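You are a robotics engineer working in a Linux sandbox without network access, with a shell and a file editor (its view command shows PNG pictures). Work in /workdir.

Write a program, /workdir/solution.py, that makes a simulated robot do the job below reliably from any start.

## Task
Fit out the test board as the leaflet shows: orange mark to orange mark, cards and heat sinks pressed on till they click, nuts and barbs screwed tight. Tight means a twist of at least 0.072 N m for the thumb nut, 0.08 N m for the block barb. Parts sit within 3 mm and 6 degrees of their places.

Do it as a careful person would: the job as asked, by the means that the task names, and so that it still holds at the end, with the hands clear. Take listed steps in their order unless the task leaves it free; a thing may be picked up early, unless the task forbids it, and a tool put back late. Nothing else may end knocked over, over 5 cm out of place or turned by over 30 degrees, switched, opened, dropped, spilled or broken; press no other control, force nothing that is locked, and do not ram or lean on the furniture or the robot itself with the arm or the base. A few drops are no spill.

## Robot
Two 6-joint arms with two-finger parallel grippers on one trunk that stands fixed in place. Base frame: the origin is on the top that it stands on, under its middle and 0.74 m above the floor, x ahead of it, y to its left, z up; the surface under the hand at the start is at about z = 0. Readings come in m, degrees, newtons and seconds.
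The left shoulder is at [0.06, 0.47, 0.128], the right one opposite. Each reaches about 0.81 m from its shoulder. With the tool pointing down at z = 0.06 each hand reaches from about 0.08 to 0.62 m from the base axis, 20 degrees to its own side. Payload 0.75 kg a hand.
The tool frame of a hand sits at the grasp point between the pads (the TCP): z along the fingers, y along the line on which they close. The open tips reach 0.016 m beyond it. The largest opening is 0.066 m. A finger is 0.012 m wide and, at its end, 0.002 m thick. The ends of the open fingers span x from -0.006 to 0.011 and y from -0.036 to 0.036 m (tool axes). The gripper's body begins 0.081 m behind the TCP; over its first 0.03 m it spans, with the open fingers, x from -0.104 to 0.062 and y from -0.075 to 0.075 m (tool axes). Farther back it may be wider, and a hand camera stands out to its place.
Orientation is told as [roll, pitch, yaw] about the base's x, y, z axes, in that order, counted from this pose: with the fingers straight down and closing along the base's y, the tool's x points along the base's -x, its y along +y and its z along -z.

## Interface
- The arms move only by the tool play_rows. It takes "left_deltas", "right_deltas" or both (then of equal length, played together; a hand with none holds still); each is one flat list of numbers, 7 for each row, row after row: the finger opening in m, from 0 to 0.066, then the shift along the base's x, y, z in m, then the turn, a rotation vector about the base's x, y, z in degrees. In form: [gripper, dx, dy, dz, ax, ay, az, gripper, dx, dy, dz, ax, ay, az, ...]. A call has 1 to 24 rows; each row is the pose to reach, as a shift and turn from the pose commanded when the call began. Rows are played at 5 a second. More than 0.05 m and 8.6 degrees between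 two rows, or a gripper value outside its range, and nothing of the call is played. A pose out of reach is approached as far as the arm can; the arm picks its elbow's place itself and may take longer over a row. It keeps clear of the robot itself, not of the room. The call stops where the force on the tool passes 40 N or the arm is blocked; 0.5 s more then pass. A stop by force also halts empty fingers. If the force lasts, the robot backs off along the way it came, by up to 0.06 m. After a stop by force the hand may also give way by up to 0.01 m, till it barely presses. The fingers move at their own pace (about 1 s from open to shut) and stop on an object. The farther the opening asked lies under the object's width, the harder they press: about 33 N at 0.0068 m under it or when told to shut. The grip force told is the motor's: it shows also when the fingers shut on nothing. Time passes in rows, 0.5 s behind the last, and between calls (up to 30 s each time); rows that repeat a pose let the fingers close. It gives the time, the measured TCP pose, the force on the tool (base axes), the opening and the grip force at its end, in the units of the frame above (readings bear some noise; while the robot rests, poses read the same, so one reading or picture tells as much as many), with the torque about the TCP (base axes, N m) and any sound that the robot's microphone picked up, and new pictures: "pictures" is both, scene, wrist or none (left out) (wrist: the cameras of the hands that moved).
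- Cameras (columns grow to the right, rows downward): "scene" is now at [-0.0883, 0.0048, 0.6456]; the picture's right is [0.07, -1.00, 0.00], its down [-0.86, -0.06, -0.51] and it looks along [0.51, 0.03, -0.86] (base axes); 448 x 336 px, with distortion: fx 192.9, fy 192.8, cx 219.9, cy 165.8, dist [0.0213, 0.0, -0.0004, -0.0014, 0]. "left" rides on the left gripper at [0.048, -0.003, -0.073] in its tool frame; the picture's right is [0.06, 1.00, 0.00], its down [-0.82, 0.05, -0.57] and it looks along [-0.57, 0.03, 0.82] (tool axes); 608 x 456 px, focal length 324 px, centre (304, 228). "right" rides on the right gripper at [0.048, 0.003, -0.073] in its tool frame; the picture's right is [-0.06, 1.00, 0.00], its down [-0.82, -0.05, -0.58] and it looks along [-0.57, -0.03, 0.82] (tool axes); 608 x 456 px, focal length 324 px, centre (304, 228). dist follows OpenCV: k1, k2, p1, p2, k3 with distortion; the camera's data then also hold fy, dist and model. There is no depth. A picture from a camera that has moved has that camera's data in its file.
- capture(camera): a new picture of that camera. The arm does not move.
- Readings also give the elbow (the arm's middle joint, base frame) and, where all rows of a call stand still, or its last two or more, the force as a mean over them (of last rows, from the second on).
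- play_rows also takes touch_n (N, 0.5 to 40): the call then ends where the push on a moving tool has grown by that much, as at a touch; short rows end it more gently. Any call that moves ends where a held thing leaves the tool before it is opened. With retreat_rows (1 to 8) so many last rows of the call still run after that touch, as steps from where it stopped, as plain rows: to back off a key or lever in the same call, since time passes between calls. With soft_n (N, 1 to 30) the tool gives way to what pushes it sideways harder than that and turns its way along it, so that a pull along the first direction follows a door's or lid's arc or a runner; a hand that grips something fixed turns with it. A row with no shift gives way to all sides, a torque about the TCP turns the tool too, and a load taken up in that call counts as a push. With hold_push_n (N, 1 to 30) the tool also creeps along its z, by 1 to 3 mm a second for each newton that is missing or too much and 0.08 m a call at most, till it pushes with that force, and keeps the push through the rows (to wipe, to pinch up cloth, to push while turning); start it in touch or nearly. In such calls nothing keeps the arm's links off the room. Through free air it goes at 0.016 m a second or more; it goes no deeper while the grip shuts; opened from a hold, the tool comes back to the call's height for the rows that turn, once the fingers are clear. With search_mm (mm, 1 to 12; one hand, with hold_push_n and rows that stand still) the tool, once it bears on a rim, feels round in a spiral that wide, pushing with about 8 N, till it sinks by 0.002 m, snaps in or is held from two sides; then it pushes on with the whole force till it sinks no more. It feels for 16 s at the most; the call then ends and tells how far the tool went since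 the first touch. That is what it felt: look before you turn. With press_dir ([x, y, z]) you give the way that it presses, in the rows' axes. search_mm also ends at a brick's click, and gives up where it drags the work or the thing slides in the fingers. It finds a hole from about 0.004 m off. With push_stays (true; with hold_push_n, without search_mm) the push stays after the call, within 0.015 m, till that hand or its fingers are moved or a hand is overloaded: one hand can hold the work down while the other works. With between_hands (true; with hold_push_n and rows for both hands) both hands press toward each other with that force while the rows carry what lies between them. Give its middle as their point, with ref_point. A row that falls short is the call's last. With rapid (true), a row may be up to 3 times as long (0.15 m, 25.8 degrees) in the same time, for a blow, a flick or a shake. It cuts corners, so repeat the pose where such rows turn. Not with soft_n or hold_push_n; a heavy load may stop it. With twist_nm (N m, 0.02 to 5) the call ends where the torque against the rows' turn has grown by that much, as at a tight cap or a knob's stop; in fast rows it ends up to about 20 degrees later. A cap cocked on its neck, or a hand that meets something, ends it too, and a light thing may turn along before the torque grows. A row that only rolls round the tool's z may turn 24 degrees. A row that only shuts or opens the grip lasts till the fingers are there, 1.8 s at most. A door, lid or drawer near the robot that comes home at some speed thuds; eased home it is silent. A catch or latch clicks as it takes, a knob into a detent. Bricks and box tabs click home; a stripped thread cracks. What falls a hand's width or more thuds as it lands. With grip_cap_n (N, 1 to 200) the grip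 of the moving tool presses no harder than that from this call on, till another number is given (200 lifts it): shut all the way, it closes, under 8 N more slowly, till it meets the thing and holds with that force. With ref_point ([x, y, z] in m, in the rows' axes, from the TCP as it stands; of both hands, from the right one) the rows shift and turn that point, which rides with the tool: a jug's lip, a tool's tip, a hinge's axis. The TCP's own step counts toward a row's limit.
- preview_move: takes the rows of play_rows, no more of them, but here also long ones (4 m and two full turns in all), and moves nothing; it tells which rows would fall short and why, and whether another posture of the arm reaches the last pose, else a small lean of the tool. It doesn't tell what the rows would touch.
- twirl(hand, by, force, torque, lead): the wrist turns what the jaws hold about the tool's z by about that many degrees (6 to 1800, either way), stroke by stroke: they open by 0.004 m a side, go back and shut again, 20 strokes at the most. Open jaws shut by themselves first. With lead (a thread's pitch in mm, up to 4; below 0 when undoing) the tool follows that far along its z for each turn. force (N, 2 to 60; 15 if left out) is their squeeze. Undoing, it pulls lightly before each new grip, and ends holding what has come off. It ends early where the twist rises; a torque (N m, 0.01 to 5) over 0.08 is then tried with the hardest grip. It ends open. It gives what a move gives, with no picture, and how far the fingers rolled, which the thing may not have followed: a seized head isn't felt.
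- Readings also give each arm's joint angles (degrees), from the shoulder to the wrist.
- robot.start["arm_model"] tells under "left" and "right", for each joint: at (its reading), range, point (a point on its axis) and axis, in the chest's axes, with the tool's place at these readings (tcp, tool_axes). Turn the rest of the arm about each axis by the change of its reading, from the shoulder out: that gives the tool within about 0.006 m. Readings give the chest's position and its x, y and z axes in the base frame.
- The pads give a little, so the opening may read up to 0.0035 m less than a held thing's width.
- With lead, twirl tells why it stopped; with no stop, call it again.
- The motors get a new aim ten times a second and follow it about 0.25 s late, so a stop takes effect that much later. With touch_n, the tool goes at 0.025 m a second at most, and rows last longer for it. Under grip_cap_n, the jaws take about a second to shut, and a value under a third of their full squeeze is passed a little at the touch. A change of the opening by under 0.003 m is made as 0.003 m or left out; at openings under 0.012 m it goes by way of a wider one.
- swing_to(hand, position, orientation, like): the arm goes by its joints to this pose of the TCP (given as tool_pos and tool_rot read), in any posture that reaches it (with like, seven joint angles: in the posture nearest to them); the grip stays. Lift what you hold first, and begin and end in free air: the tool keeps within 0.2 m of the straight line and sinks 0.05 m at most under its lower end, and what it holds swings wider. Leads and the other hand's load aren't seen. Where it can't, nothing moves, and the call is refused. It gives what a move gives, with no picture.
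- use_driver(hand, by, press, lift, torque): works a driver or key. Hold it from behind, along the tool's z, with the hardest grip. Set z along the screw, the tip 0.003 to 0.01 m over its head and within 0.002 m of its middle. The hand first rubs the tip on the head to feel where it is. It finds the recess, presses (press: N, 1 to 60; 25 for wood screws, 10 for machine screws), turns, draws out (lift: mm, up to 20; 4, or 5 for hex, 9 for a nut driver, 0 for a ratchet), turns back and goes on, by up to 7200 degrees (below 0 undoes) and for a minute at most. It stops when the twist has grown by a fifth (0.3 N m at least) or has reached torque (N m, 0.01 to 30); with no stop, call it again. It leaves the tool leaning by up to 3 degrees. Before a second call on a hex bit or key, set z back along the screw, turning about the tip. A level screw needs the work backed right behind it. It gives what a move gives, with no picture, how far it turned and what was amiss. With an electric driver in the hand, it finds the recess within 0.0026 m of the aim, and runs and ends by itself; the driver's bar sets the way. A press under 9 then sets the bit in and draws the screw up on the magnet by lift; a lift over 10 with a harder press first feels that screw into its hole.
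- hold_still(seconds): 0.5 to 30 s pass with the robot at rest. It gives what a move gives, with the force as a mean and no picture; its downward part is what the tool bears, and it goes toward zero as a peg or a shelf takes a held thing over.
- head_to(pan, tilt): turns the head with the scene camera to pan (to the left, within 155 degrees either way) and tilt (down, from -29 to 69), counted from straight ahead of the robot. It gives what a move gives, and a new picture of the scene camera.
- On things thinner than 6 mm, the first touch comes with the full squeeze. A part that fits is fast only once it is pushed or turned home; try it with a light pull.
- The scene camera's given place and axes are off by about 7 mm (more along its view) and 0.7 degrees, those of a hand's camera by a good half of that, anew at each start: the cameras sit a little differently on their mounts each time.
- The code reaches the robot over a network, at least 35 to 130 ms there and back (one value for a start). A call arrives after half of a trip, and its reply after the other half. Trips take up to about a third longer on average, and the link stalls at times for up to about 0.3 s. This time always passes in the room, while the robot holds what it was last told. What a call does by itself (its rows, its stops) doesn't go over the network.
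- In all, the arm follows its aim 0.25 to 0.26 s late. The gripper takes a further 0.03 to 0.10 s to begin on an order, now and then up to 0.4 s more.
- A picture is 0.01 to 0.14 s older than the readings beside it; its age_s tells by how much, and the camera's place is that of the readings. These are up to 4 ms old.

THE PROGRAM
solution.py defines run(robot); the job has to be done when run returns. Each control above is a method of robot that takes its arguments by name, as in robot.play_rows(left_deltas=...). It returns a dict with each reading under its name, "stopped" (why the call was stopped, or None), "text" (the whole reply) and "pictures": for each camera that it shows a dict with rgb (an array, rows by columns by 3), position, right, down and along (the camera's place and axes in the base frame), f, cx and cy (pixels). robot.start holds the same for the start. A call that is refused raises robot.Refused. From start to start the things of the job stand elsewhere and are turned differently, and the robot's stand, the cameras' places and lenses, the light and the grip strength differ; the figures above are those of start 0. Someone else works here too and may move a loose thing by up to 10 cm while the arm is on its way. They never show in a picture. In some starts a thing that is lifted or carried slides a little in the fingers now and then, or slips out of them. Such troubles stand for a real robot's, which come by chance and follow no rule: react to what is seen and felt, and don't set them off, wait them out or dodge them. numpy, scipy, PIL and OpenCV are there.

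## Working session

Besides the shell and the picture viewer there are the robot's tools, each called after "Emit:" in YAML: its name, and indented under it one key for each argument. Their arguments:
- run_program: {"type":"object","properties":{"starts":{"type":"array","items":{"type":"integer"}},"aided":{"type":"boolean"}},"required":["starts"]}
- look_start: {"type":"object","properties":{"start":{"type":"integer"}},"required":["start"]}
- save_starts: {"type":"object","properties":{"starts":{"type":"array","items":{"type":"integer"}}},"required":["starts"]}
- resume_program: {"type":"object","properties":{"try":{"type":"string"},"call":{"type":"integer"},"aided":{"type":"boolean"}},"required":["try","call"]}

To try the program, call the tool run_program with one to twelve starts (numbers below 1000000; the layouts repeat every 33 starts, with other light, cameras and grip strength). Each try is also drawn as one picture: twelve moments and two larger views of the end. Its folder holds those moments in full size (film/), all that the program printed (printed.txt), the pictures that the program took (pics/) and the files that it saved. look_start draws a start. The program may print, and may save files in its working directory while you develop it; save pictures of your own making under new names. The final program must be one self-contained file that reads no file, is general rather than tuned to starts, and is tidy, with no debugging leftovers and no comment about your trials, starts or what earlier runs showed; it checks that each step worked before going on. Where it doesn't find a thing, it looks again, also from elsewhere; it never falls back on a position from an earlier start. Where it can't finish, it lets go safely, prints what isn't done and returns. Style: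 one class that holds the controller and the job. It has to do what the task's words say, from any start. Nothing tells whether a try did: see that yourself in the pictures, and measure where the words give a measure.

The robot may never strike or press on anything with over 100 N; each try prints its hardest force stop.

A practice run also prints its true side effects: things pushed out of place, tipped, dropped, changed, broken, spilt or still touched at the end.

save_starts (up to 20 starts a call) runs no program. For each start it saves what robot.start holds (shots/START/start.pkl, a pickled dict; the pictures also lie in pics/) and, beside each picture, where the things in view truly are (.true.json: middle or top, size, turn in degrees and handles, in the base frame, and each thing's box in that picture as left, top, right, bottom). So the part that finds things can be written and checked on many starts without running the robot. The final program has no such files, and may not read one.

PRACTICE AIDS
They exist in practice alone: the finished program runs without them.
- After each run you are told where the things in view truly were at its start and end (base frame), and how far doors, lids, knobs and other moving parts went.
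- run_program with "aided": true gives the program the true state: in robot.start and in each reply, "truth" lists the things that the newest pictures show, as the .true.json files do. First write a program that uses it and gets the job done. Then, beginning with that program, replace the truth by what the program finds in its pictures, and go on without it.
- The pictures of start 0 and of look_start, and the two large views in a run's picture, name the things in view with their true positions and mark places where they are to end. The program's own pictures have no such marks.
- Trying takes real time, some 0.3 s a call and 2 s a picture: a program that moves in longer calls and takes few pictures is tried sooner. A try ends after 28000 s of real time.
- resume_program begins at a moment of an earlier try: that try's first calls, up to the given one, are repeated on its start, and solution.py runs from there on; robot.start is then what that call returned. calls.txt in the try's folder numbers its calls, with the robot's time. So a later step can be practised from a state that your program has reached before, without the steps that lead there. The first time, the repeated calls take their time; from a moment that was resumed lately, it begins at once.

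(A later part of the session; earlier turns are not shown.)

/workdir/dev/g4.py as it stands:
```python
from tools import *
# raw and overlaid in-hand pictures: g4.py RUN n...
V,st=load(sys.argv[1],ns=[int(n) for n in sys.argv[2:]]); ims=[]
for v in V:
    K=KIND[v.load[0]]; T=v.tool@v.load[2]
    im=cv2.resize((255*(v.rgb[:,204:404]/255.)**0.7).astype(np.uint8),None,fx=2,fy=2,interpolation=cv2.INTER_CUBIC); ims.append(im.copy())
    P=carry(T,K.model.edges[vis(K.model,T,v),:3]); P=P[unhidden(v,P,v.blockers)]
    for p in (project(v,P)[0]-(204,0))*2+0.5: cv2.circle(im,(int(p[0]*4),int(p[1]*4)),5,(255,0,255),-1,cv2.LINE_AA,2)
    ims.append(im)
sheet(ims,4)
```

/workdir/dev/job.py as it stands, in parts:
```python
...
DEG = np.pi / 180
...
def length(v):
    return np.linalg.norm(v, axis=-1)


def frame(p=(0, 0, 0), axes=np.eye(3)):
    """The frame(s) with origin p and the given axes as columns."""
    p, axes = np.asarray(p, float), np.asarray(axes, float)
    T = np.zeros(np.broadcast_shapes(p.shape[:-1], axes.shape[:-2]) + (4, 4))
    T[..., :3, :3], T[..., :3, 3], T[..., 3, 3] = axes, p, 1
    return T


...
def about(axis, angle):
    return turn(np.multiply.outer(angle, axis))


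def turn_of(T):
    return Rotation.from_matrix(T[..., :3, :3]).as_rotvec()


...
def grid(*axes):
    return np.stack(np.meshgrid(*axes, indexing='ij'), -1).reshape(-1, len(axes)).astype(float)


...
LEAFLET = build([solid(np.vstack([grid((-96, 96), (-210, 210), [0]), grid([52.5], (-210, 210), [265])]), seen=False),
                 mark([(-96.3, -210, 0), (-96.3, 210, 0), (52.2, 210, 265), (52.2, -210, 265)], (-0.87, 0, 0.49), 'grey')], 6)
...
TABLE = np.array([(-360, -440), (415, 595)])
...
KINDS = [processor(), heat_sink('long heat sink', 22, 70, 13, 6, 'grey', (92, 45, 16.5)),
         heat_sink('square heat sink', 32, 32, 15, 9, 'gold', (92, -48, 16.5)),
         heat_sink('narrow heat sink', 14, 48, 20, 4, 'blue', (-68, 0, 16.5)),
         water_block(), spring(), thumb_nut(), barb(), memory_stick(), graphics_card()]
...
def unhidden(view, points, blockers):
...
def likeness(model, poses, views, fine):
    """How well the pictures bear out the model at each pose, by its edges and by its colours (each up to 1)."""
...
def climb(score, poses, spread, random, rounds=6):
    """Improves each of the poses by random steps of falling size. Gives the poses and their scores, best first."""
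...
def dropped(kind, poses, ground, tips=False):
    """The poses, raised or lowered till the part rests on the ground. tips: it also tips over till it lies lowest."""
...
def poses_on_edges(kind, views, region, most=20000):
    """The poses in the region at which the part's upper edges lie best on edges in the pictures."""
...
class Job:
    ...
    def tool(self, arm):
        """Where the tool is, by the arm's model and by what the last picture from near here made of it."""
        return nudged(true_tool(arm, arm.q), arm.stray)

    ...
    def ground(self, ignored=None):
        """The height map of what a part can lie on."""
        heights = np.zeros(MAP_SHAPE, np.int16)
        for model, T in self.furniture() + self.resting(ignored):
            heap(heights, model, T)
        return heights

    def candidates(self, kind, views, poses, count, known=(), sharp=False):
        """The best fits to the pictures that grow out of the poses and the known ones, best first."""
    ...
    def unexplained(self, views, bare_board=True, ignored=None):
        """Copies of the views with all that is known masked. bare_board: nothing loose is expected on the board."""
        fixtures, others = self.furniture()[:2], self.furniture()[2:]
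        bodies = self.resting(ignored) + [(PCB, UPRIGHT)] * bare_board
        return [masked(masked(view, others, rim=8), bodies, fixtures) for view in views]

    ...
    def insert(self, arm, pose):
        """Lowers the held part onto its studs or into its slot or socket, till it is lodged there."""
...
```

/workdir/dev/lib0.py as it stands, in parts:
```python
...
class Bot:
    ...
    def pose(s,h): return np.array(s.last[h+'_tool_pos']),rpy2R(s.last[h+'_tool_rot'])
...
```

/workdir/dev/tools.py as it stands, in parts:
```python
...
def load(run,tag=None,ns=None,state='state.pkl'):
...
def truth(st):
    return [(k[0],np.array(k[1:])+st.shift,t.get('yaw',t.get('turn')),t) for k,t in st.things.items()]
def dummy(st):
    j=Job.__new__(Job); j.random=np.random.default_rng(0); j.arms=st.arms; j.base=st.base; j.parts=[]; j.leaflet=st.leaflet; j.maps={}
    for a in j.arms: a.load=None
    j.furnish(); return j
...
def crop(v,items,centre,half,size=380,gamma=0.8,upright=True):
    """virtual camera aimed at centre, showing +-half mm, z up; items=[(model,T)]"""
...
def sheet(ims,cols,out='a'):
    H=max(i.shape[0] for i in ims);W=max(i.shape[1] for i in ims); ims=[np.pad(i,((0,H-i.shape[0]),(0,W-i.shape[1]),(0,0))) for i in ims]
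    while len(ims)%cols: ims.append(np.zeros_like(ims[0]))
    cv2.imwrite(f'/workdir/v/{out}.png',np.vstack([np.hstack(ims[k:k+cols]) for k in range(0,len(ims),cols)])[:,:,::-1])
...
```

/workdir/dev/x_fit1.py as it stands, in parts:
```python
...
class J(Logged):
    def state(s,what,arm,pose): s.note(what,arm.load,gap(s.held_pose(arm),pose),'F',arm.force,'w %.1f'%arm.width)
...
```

```bash
cd /workdir && python3 - <<'EOF'
import sys; sys.path.insert(0,'/workdir/dev')
from tools import *
for r,a,b in (('026_start1',40,330),('026_start7',100,180)):
  st=pickle.load(open(f'/workdir/runs/{r}/state.pkl','rb'))
  for n,name,q0,l0,rows,q1,l1,F,ok,o in st['moves']:
    if a<=n<=b and name=='left': print(r,n,len(rows),'q',(q1/DEG).round(),'err',((q1-rows[-1])/DEG).round(2),'aim-q',((l1-q1)/DEG).round(2),ok)
EOF
grep -n "Self\|self\b\|keeps clear\|near" runs/026_start1/out.txt | head -5; cat runs/025_start0/out.txt | cut -c1-260 | sort | uniq -c | sort -rn | head -8
```

```text
026_start1 105 12 q [-47.  -4. 116. -33.  39.  73.] err [ 0.04  0.21 -0.28 -0.08  0.34  0.07] aim-q [ 0.08 -0.77 -0.26 -0.18 -0.39  0.06] True
026_start1 158 2 q [-47.  -4. 116. -33.  38.  73.] err [0. 0. 0. 0. 0. 0.] aim-q [ 0.1  -0.6  -0.48 -0.24 -0.12  0.11] True
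026_start1 160 11 q [ 15. -24. 114.  -0.  90.   0.] err [ 0.04 -0.02  0.17 -0.1  -0.45  0.14] aim-q [ 0.21 -0.74 -1.15  0.1   0.55 -0.15] True
026_start1 162 13 q [-54.  -8. 116. -19.  37.  38.] err [ 0.21 -0.1   0.05 -0.17 -0.17  0.26] aim-q [-0.12 -0.46 -0.57  0.01  0.11 -0.18] True
026_start1 201 2 q [-53.  -8. 116. -20.  37.  40.] err [ 0.57 -0.02  0.1  -0.71 -0.24  1.31] aim-q [-0.52 -0.51 -0.63  0.58  0.22 -1.28] True
026_start1 204 2 q [-52.  -8. 116. -20.  37.  41.] err [ 0.49 -0.01 -0.08 -0.38  0.11  0.66] aim-q [-0.44 -0.53 -0.45  0.25 -0.13 -0.63] True
026_start1 206 2 q [-52.  -8. 116. -21.  36.  41.] err [ 0.34  0.02  0.02 -0.29 -0.38  0.7 ] aim-q [-0.29 -0.55 -0.56  0.16  0.35 -0.67] True
026_start1 208 2 q [-51.  -8. 116. -21.  36.  42.] err [ 0.43  0.02 -0.03 -0.22 -0.26  0.78] aim-q [-0.37 -0.55 -0.51  0.09  0.23 -0.75] True
026_start1 210 2 q [-51.  -8. 116. -21.  36.  43.] err [ 0.54  0.    0.02 -0.41  0.06  0.99] aim-q [-0.49 -0.54 -0.56  0.28 -0.09 -0.96] True
026_start1 215 2 q [-50.  -8. 116. -21.  36.  44.] err [ 0.43 -0.02  0.01 -0.05  0.06  0.61] aim-q [-0.38 -0.52 -0.54 -0.08 -0.08 -0.58] True
026_start1 217 11 q [ 15. -24. 114.   0.  90.   1.] err [ 0.36  0.63 -0.33  0.   -0.2   0.56] aim-q [-0.16 -1.37 -0.69  0.06  0.42 -0.65] True
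026_start1 223 2 q [ 15. -24. 113.  -0.  90.   1.] err [ 0.07 -0.03 -0.05 -0.   -0.02  0.07] aim-q [-0.08 -0.39 -0.44 -0.04  0.14 -0.14] True
026_start1 226 16 q [-57.  27.  55. -14.  89. -87.] err [ 0.16  0.11 -0.23  0.06  0.57  0.27] aim-q [-0.18 -1.26 -0.26 -0.21 -0.49 -0.34] True
026_start1 228 5 q [-65.  22.  62.  -4.  76. -96.] err [ 0.36  0.07 -0.05 -0.31  0.17  0.58] aim-q [-0.41 -1.17 -0.4   0.22 -0.22 -0.7 ] True
026_start1 230 14 q [ 15. -24. 114.   0.  90.  -0.] err [-0.31  0.37 -0.22  0.3  -0.24 -0.21] aim-q [ 0.34 -1.24  0.25 -0.19  0.37  0.11] True
026_start1 252 16 q [-55.  44.  47. -23. 100. -71.] err [ 0.09 -0.2   0.13 -0.01  0.28  0.3 ] aim-q [-0.16 -1.23 -0.52 -0.22 -0.21 -0.48] True
026_start1 254 8 q [-70.  22.  83.   4.  66. -40.] err [ 0.18 -0.17  0.3   0.06 -0.37 -0.02] aim-q [-0.26 -0.97 -0.7  -0.09  0.32 -0.22] True
026_start1 256 7 q [-50.  32.  65.  -3.  77. -25.] err [ 0.17 -0.13  0.01  0.41  0.31  0.06] aim-q [-0.29 -1.11 -0.49 -0.5  -0.27 -0.3 ] True
026_start1 258 10 q [-35.  52.  35. -34. 100. -90.] err [ 0.16  0.96 -1.98 -0.02  1.23 -0.27] aim-q [-0.31 -2.35  1.49 -0.38 -1.22  0.02] True
026_start1 260 5 q [-40.  47.  36. -19.  97. -79.] err [ 0.01  0.23 -0.58 -0.06  0.41  0.11] aim-q [-0.19 -1.68  0.2  -0.23 -0.52 -0.3 ] True
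026_start1 262 6 q [-57.  50.  32.  12.  99. -96.] err [ 0.01 -0.38 -0.02  0.01  0.09  0.34] aim-q [-0.19 -1.14 -0.25 -0.05 -0.28 -0.56] True
026_start1 264 14 q [ 15. -24. 114.   0.  90.  -0.] err [-0.47  0.25 -0.13  0.3  -0.61 -0.37] aim-q [ 0.43 -1.16  0.31 -0.54  0.54  0.2 ] True
026_start1 278 15 q [-55.  37.  61. -16.  98. -40.] err [ 0.11 -0.31  0.34  0.1   0.    0.36] aim-q [-0.2  -1.07 -0.59 -0.42 -0.06 -0.57] True
026_start1 280 6 q [-71.  16.  90.   8.  69. -52.] err [ 0.33 -0.19  0.25 -0.17 -0.2   0.33] aim-q [-0.44 -0.87 -0.55  0.02  0.07 -0.61] True
026_start1 282 13 q [ 15. -24. 114.   0.  90.   0.] err [-0.17  0.4  -0.21  0.1  -0.59  0.03] aim-q [ 0.14 -1.26  0.3  -0.38  0.66 -0.26] True
026_start1 283 7 q [  8.  11.  73. -10. 112. -24.] err [ 0.03  0.48 -0.67 -0.04  0.4  -0.1 ] aim-q [-0.17 -1.52  0.35 -0.23 -0.32 -0.26] True
026_start1 285 11 q [-58. -13. 101.  -6. 107.   1.] err [ 0.12 -0.57  0.36  0.28 -0.2   0.19] aim-q [-0.27 -0.23 -0.59 -0.52  0.2  -0.52] True
026_start1 287 13 q [ -1. -27. 120. -26. 103. -69.] err [ 0.49  0.23 -0.1   0.    0.13  0.65] aim-q [-0.67 -0.71 -0.2  -0.44 -0.09 -1.03] True
026_start1 289 10 q [-43.   8.  79. -18. 103. -22.] err [-0.11 -0.29  0.31  0.08  0.05 -0.14] aim-q [-0.17 -0.76 -0.59 -0.46 -0.06 -0.34] True
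026_start1 291 13 q [  -2.  -13.  112.  -16.   55. -108.] err [ 0.06  0.45 -0.32 -0.24  0.03 -0.03] aim-q [-0.31 -1.12 -0.01 -0.12 -0.16 -0.42] True
026_start1 293 9 q [  27.  -34.  126.   -2.   78. -125.] err [-0.21  0.72 -0.35 -0.3  -0.12 -0.15] aim-q [-0.06 -1.17  0.07  0.08  0.03 -0.29] True
026_start1 295 16 q [-70.   3.  92. -23. 101. -46.] err [ 0.1  -0.37  0.32  0.15  0.21  0.11] aim-q [-0.33 -0.74 -0.52 -0.47 -0.19 -0.53] True
026_start1 297 12 q [ -55.   -5.  112.   -1.   35. -135.] err [ 0.35 -0.09  0.18 -0.99 -0.08  0.93] aim-q [-0.59 -0.8  -0.43  0.81 -0.12 -1.36] True
026_start1 299 12 q [  6.  12.  82. -29.  68. -76.] err [-0.05  0.59 -0.92  0.09  0.64 -0.49] aim-q [-0.27 -1.73  0.61 -0.37 -0.75 -0.04] True
026_start1 301 16 q [-70.  33.  46. -25. 118. -84.] err [-0.09 -0.78  0.91  0.18 -0.09  0.38] aim-q [-0.22 -0.72 -1.11 -0.45 -0.02 -0.82] True
026_start1 303 15 q [  -0.  -16.  108.   -9.   84. -165.] err [ 0.32  0.54 -0.45 -0.34  0.11  0.45] aim-q [-0.6  -1.25  0.14  0.14 -0.27 -0.96] True
026_start1 305 11 q [ -65.  -26.  119.  -25.   85. -141.] err [ 0.54 -0.42  0.21 -0.08  0.49  0.33] aim-q [-0.89 -0.27 -0.43 -0.18 -0.65 -0.94] True
026_start1 307 10 q [  24.  -32.  122.  -14.  103. -118.] err [-0.11  0.45 -0.23  0.05 -0.57 -0.13] aim-q [-0.33 -0.96 -0.03 -0.21  0.36 -0.54] True
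026_start1 309 11 q [-10.  17.  71.  14.  90. -54.] err [-0.24  0.24 -0.58  0.07  0.2  -0.16] aim-q [-0.19 -1.55  0.36 -0.03 -0.36 -0.49] True
026_start1 311 14 q [-53.  17.  74.  32.  91.  54.] err [-0.14  0.13  0.86  0.19 -0.64 -0.28] aim-q [-0.24 -1.5  -0.97 -0.03  0.45 -0.33] True
026_start7 108 12 q [-30.  13. 124. -87.  68. -51.] err [0.58 0.45 0.1  0.12 0.36 0.15] aim-q [-0.7  -0.97 -0.47 -0.4  -0.25 -0.25] True
026_start7 169 10 q [ 15. -24. 114.  -0.  90.   0.] err [ 0.17  0.41  0.07 -0.3  -0.68  0.37] aim-q [-0.24 -1.08 -1.08  0.39  0.72 -0.38] True
      2 right 0 23 every row is in reach
      1 right 2 23 right hand would fall short: row 21, 22, 23 (row 21: the arm would meet the robot's body; short by 0.008 m and 0.0 degrees; no clear posture reaches the last pose from here)
      1 right 2 23 every row is in reach
      1 right 2 22 every row is in reach
      1 right 1 23 right hand would fall short: row 5, 6, 7, 8, 9, 10, 11, 12, 13, 14, 15, 16, 17, 18, 19, 20, 21, 22, 23 (row 5: joint 6 at its end (1 is at the shoulder); short by 0.011 m and 48.0 degrees; no clear posture reaches the last pose from here)
      1 right 1 23 right hand would fall short: row 23 (row 23: the arm would meet the robot's body; short by 0.007 m and 0.0 degrees; no clear posture reaches the last pose from here; it does with the tool turned by [-8.0, 13.0, 0.0] degrees about the base axes)
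      1 right 1 23 right hand would fall short: row 22, 23 (row 22: the arm would meet the robot's body; short by 0.006 m and 0.0 degrees; no clear posture reaches the last pose from here; it does with the tool turned by [-14.0, 6.0, 2.0] degrees about the base axes)
      1 right 1 23 right hand would fall short: row 13, 14, 15, 16, 17, 18, 19, 20, 21, 22, 23 (row 13: the arm would meet the robot's body; short by 0.009 m and 0.0 degrees; no clear posture reaches the last pose from here)
```

```bash
cd /workdir && python3 dev/g4.py 026_start1 97 101 && cp v/a.png v/b.png && python3 - <<'EOF'
import sys; sys.path.insert(0,'/workdir/dev')
from tools import *
V,st=load('026_start1',ns=list(range(96,200))); own=None; ims=[]
for v in V:
    t=[t for t in v.truth if t['name']=='block barb' and t['centre'][2]>0.03]
    if v.load: own=v; T=v.tool@v.load[2]
    print(v.n,v.arm.name,T[:3,3].round(1),'tilt %.1f'%np.degrees(np.arccos(T[2,2])),[((np.array(x['centre'])*1000+st.shift).round(),x.get('tilt')) for x in t])
    if not v.load and len(ims)<8 and v.n in (107,110,157,192): ims+=[crop(v,[],T[:3,3],32,300),crop(v,[(KIND['block barb'].model,T)],T[:3,3],32,300)]
sheet(ims,4)
EOF
```

```text
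97 right [ 191.4 -357.8   53.4] tilt 0.6 [(array([ 191., -358.,   53.]), 0)]
99 right [ -1.1 -21.8  88.8] tilt 0.2 [(array([ -1., -22.,  89.]), 1)]
101 right [ -0.2 -21.9  73.3] tilt 0.2 [(array([ -1., -22.,  72.]), 1)]
106 right [  1.  -20.7  73.2] tilt 0.4 [(array([  0., -21.,  71.]), 0)]
107 left [  1.  -20.7  73.2] tilt 0.4 [(array([  0., -21.,  71.]), 0)]
109 right [  0.8 -22.   69. ] tilt 0.1 [(array([  0., -22.,  67.]), 1)]
110 left [  0.8 -22.   69. ] tilt 0.1 [(array([  0., -22.,  67.]), 1)]
115 right [ -0.2 -21.4  71.9] tilt 0.3 [(array([ -1., -21.,  71.]), 0)]
116 left [ -0.2 -21.4  71.9] tilt 0.3 [(array([ -1., -21.,  71.]), 0)]
118 right [ -0.6 -21.   69. ] tilt 0.3 [(array([ -1., -21.,  67.]), 1)]
119 left [ -0.6 -21.   69. ] tilt 0.3 [(array([ -1., -21.,  67.]), 1)]
126 right [  0.4 -20.6  72.9] tilt 1.4 [(array([  0., -20.,  71.]), 0)]
127 left [  0.4 -20.6  72.9] tilt 1.4 [(array([  0., -20.,  71.]), 0)]
129 right [  0.8 -22.4  69.8] tilt 0.1 [(array([  0., -22.,  68.]), 1)]
130 left [  0.8 -22.4  69.8] tilt 0.1 [(array([  0., -22.,  68.]), 1)]
134 right [  0.3 -21.   73. ] tilt 0.5 [(array([  0., -21.,  71.]), 0)]
135 left [  0.3 -21.   73. ] tilt 0.5 [(array([  0., -21.,  71.]), 0)]
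137 right [ -0.4 -20.9  69.9] tilt 0.1 [(array([ -1., -21.,  68.]), 1)]
138 left [ -0.4 -20.9  69.9] tilt 0.1 [(array([ -1., -21.,  68.]), 1)]
145 right [  1.4 -19.8  73. ] tilt 0.3 [(array([  1., -20.,  71.]), 0)]
146 left [  1.4 -19.8  73. ] tilt 0.3 [(array([  1., -20.,  71.]), 0)]
148 right [ -0.4 -21.1  72. ] tilt 0.4 [(array([ -1., -21.,  70.]), 1)]
149 left [ -0.4 -21.1  72. ] tilt 0.4 [(array([ -1., -21.,  70.]), 1)]
156 right [  1.7 -20.2  73.2] tilt 0.7 [(array([  1., -20.,  71.]), 0)]
157 left [  1.7 -20.2  73.2] tilt 0.7 [(array([  1., -20.,  71.]), 0)]
163 right [  1.1 -20.5  89.4] tilt 0.4 [(array([  1., -21.,  87.]), 1)]
164 left [  1.1 -20.5  89.4] tilt 0.4 [(array([  1., -21.,  87.]), 1)]
166 right [ -1.4 -19.9  71.9] tilt 0.2 [(array([ -2., -20.,  70.]), 1)]
167 left [ -1.4 -19.9  71.9] tilt 0.2 [(array([ -2., -20.,  70.]), 1)]
172 right [  0.8 -20.5  72.9] tilt 0.2 [(array([  0., -21.,  72.]), 0)]
173 left [  0.8 -20.5  72.9] tilt 0.2 [(array([  0., -21.,  72.]), 0)]
175 right [  0.8 -20.6  70.6] tilt 0.1 [(array([  1., -21.,  69.]), 1)]
176 left [  0.8 -20.6  70.6] tilt 0.1 [(array([  0., -21.,  69.]), 1)]
181 right [ -0.2 -20.4  72.9] tilt 0.7 [(array([ -1., -20.,  72.]), 0)]
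182 left [ -0.2 -20.4  72.9] tilt 0.7 [(array([ -1., -20.,  72.]), 0)]
184 right [ -0.7 -21.4  71.1] tilt 0.1 [(array([ -1., -21.,  70.]), 0)]
185 left [ -0.7 -21.4  71.1] tilt 0.1 [(array([ -1., -21.,  70.]), 0)]
191 right [  0.1 -22.   70.6] tilt 0.3 [(array([  0., -22.,  69.]), 0)]
192 left [  0.1 -22.   70.6] tilt 0.3 [(array([  0., -22.,  69.]), 0)]
194 right [ -0.7 -22.5  70.4] tilt 0.1 [(array([ -1., -23.,  69.]), 0)]
195 left [ -0.7 -22.5  70.4] tilt 0.1 [(array([ -1., -23.,  69.]), 0)]
```

View /workdir/v/a.png

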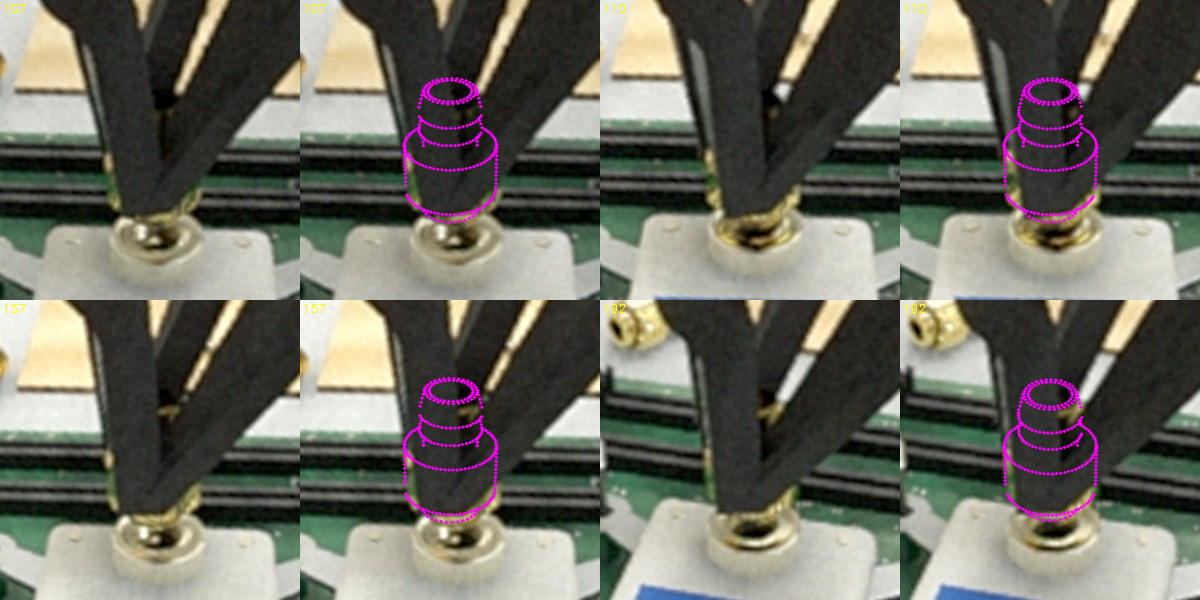

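View /workdir/v/b.png

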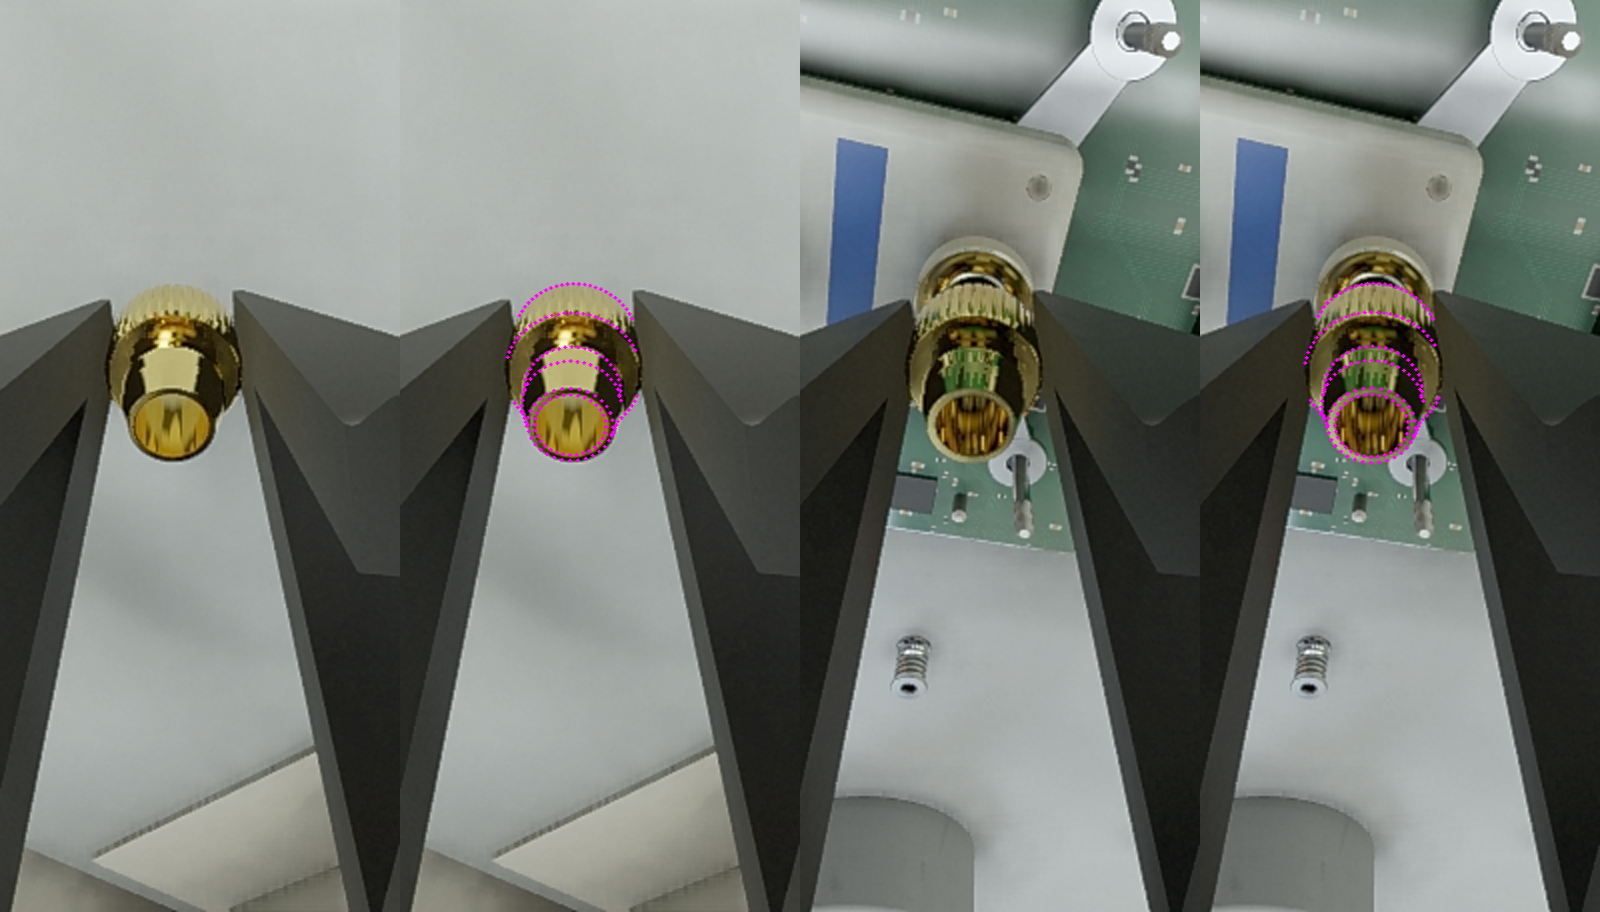

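```bash
cd /workdir && grep -h "graphics card" runs/026_start1/out.txt | cut -c1-200 | head; python3 - <<'EOF'
import sys,json; sys.path.insert(0,'/workdir/dev')
from tools import *
V,st=load('026_start1',ns=list(range(280,760)))
for n,p,yaw,t in truth(st):
    if n in('graphics card','mounting spring','thumb nut'): print(n,p.round(),yaw,t.get('tilt'))
print([(p['kind'],p['pose'][:3,3].round()) for p in st.parts if p['kind'] in('graphics card','mounting spring','thumb nut')])
ims=[]
def best(P,k):
    c=[(length(v.pose[:3,3]-P),v) for v in V if unhidden(v,np.array([P],float),v.blockers)[0]]
    return [v for d,v in sorted(c,key=lambda c:c[0])[:k]]
for P,h in (((125,260,36),110),((178,-93,8),40),((-150,-25,9),40)):
    ims+=[crop(v,[],P,h,320) for v in best(P,4)]
sheet(ims,4)
EOF
```

```text
 430 doubtful False graphics card at [127.3 263.2  35.2] up [0.06 0.   1.  ]  0.58
 705 doubtful False graphics card at [119.6 260.   33.6] up [-0.04 -0.03  1.  ]  0.48
 948 doubtful False graphics card at [127.7 262.   37.6] up [0.05 0.13 0.99]  0.47
1267 doubtful True graphics card at [127.1 262.7  34.2] up [ 0.05 -0.01  1.  ]  0.72
LEFT [('processor', 1), ('long heat sink', 1), ('square heat sink', 1), ('narrow heat sink', 1), ('mounting spring', 4), ('thumb nut', 4), ('block barb', 2), ('memory stick', 4), ('graphics card', 1)]
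mounting spring [-164. -223.    9.] 6.0 0
graphics card [184. 232.   8.] 90.0 90
mounting spring [-150.  -25.    9.] 81.0 0
mounting spring [  26. -261.   13.] -124.0 0
mounting spring [ 159. -164.    9.] 139.0 0
thumb nut [178. -93.   8.] 85.0 90
thumb nut [-133. -147.    8.] 155.0 0
thumb nut [ -91. -127.   13.] -111.0 0
thumb nut [-267. -163.    8.] 23.0 0
[('thumb nut', array([-267., -164.,    9.])), ('mounting spring', array([-150.,  -25.,    9.])), ('mounting spring', array([-163., -222.,   10.])), ('mounting spring', array([  26., -261.,   13.])), ('thumb nut', array([-133., -148.,    9.])), ('thumb nut', array([ -92., -127.,   13.])), ('thumb nut', array([178., -99.,   7.])), ('mounting spring', array([ 159., -165.,    9.])), ('graphics card', array([127., 263.,  34.]))]
```

View /workdir/v/a.png

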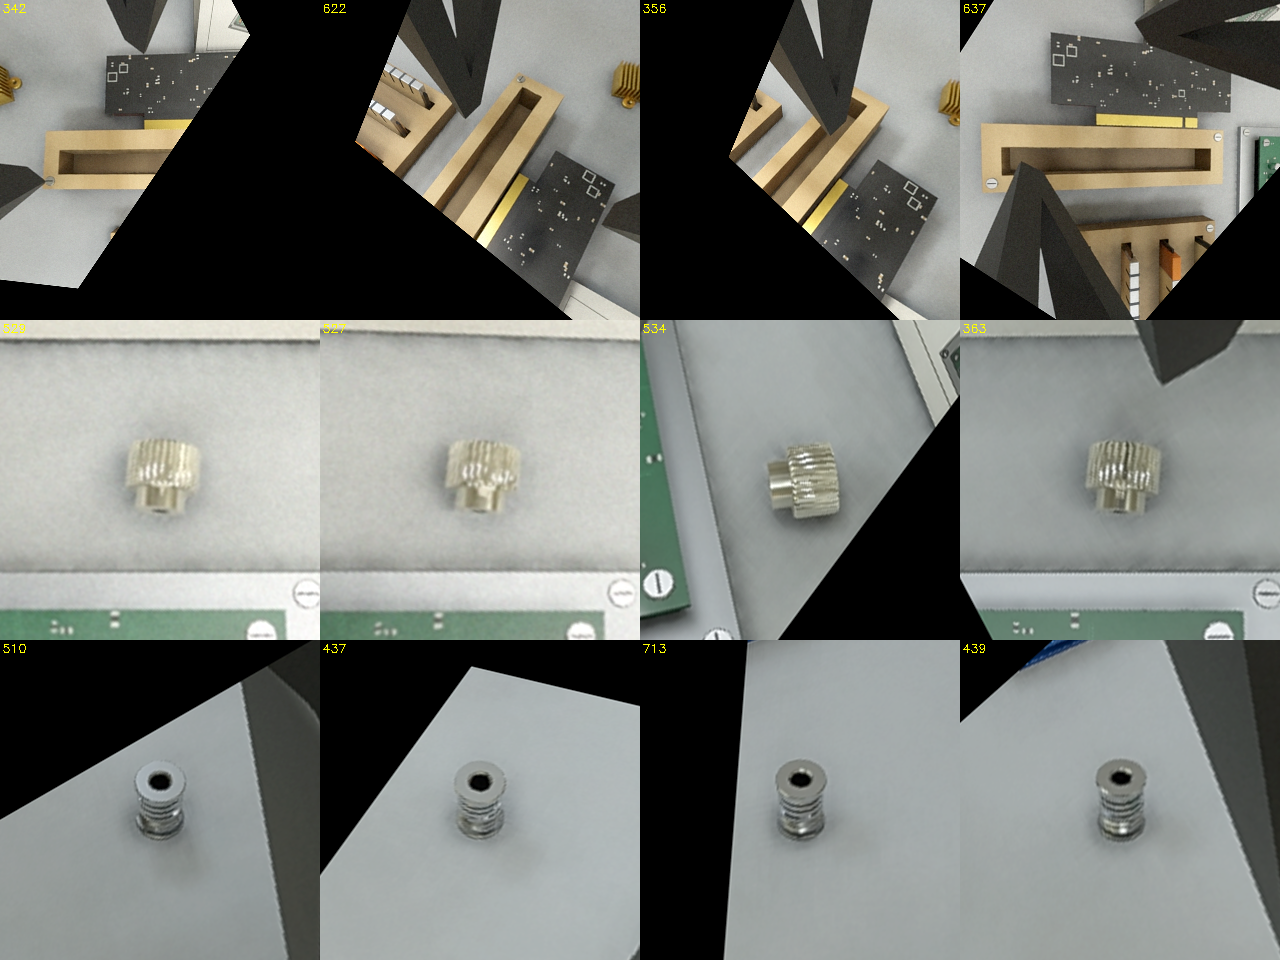

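```bash
cd /workdir && cat > dev/e14.py <<'EOF'
from tools import *
V,st=load('026_start1',ns=list(range(280,333))); j=dummy(st); j.blanks=[]; K=KINDS[9]
j.parts=[Record(**{**p,'kind':KIND[p['kind']]}) for p in st.parts if p['kind']!='graphics card']
print(len(V),'views; leaflet',j.leaflet[:3,3])
views=j.unexplained(V,True); g=j.ground()
for T in (frame((184,232,8.5))@about(Z,a)@r for a in (0,np.pi) for r in K.rests):
    e,t=likeness(K.model,T[None],views,1); e0,t0=likeness(K.model,T[None],views,0); print('true',e,t,e0,t0,dropped(K,T[None],g,True)[0,:3].round(2).tolist())
P=poses_on_edges(K,views,TABLE); print(len(P),'near true',(length(P[:,:2,3]-(184,232))<8).sum())
P=dropped(K,P,g,True)
for c in j.candidates(K,views,P,10,K.homes): print(c.pose[:3,3].round(),c.pose[2,:3].round(2),'%.2f'%c.score,likeness(K.model,c.pose[None],views,1))
ims=[]
for v in views:
    if unhidden(v,np.array([(184.,232,16)]),v.blockers)[0]:
        pal=np.zeros((256,3),np.uint8); pal[:8]=[(90,0,90),(170,170,170),(0,0,0),(0,0,255),(0,200,0),(220,200,0),(255,128,0),(255,0,0)]; pal[254]=(0,255,255); pal[255]=(255,255,255)
        w=Record(**{**vars(v),'rgb':pal[v.colours]}); ims+=[crop(v,[],(184,232,16),110,250),crop(w,[],(184,232,16),110,250,1)]
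sheet(ims[:12],6)
EOF
cd dev; python3 e14.py
```

```text
Traceback (most recent call last):
  File "/workdir/dev/e14.py", line 4, in <module>
    print(len(V),'views; leaflet',j.leaflet[:3,3])
                                  ~~~~~~~~~^^^^^^
TypeError: 'NoneType' object is not subscriptable
```

View /workdir/v/a.png

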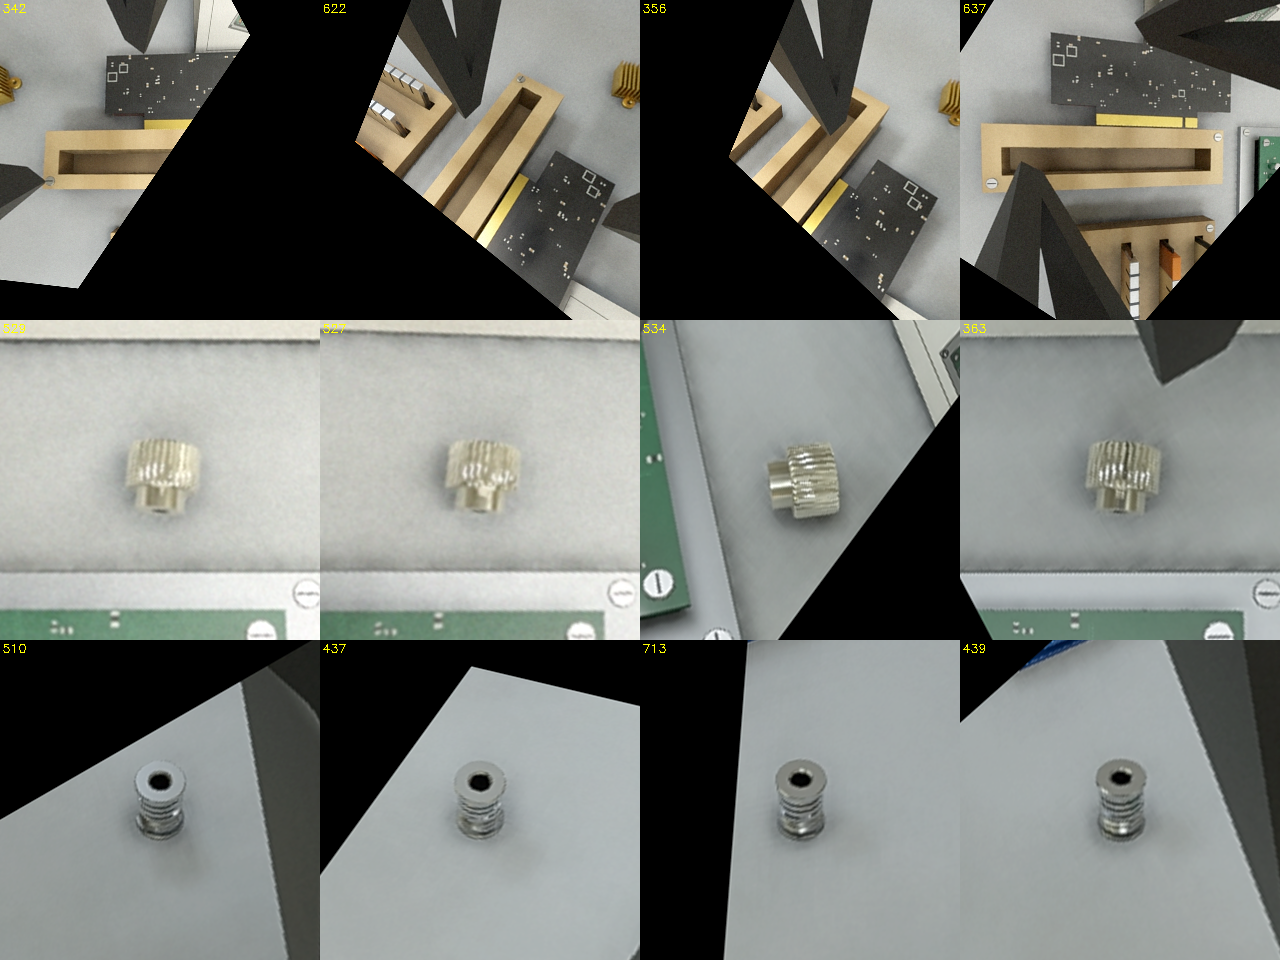

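```bash
cd /workdir/dev && cat > e15.py <<'EOF'
from tools import *
import json
for d in sorted(glob.glob('/workdir/runs/022_*')):
    run=os.path.basename(d); V,st=load(run,ns=list(range(0,110))); V=[v for v in V if not v.load]
    j=dummy(st); tr=[(p.round(),yaw) for n,p,yaw,t in truth(st) if n=='leaflet']
    cal=[v for v in V if v.n<62]; out=[]
    for W in (cal,V):
        def score(poses,fine): return likeness(LEAFLET,poses,W,fine)[0]
        seeds = grid(np.arange(300, 345, 5), np.arange(-80, 105, 5), np.radians([-4, -2, 0, 2, 4]))
        poses = frame(seeds * (1, 1, 0)) @ about(Z, seeds[:, 2])
        poses, values = climb(score, poses[np.argsort(-score(poses, 0))[:8]], (3, 3, 0, 0, 0, DEG), j.random)
        out.append((len(W),poses[0,:2,3].round(),round(turn_of(poses[0])[2]/DEG,1),values[[0,3,7]].round(2)))
    print(run,tr,st.leaflet is not None and st.leaflet[:2,3].round(),*out)
for k in range(33):
    for f in glob.glob(f'/workdir/shots/{k}/**/*scene*.true.json',recursive=True):
        t=json.load(open(f)); t=t if isinstance(t,list) else t.get('things',t)
        print(k,[(np.round(np.array(x['centre'])*1000),x.get('yaw')) for x in t if x['name'] in('leaflet',)],end='; ')
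EOF
python3 e15.py
```

```text
022_start0 [] [324.  50.] (20, array([324.,  50.]), np.float64(-0.5), array([0.36, 0.36, 0.3 ])) (44, array([322.,  51.]), np.float64(0.4), array([0.46, 0.46, 0.45]))
022_start1 [(array([313.,  21., 133.]), -90.0)] False (20, array([316.,  23.]), np.float64(0.5), array([0.3 , 0.29, 0.25])) (42, array([314.,  22.]), np.float64(0.3), array([0.32, 0.31, 0.3 ]))
022_start12 [] [327.  -0.] (20, array([328.,  -3.]), np.float64(1.1), array([0.36, 0.36, 0.35])) (43, array([328.,  -0.]), np.float64(0.6), array([0.46, 0.46, 0.39]))
022_start20 [] [317.  28.] (20, array([317.,  28.]), np.float64(1.9), array([0.43, 0.43, 0.42])) (44, array([317.,  28.]), np.float64(1.8), array([0.47, 0.47, 0.47]))
022_start4 [(array([317.,  66., 133.]), -92.0)] [316.  66.] (20, array([317.,  67.]), np.float64(-3.0), array([0.42, 0.42, 0.42])) (44, array([317.,  66.]), np.float64(-2.6), array([0.5 , 0.49, 0.49]))
022_start7 [(array([312., -42., 133.]), -91.0)] [311. -40.] (20, array([311., -41.]), np.float64(-1.8), array([0.4 , 0.4 , 0.36])) (41, array([311., -42.]), np.float64(-1.8), array([0.42, 0.42, 0.38]))
0 []; 1 []; 2 []; 3 []; 4 [(array([620.,  91., 133.]), -92.0)]; 5 []; 6 []; 7 []; 8 []; 9 []; 10 []; 11 [(array([634.,  44., 133.]), -91.0)]; 12 []; 13 []; 14 []; 15 []; 16 []; 17 []; 18 []; 19 []; 20 []; 21 []; 22 []; 23 []; 24 []; 25 []; 26 []; 27 []; 28 []; 29 []; 30 []; 31 []; 32 []; 
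```

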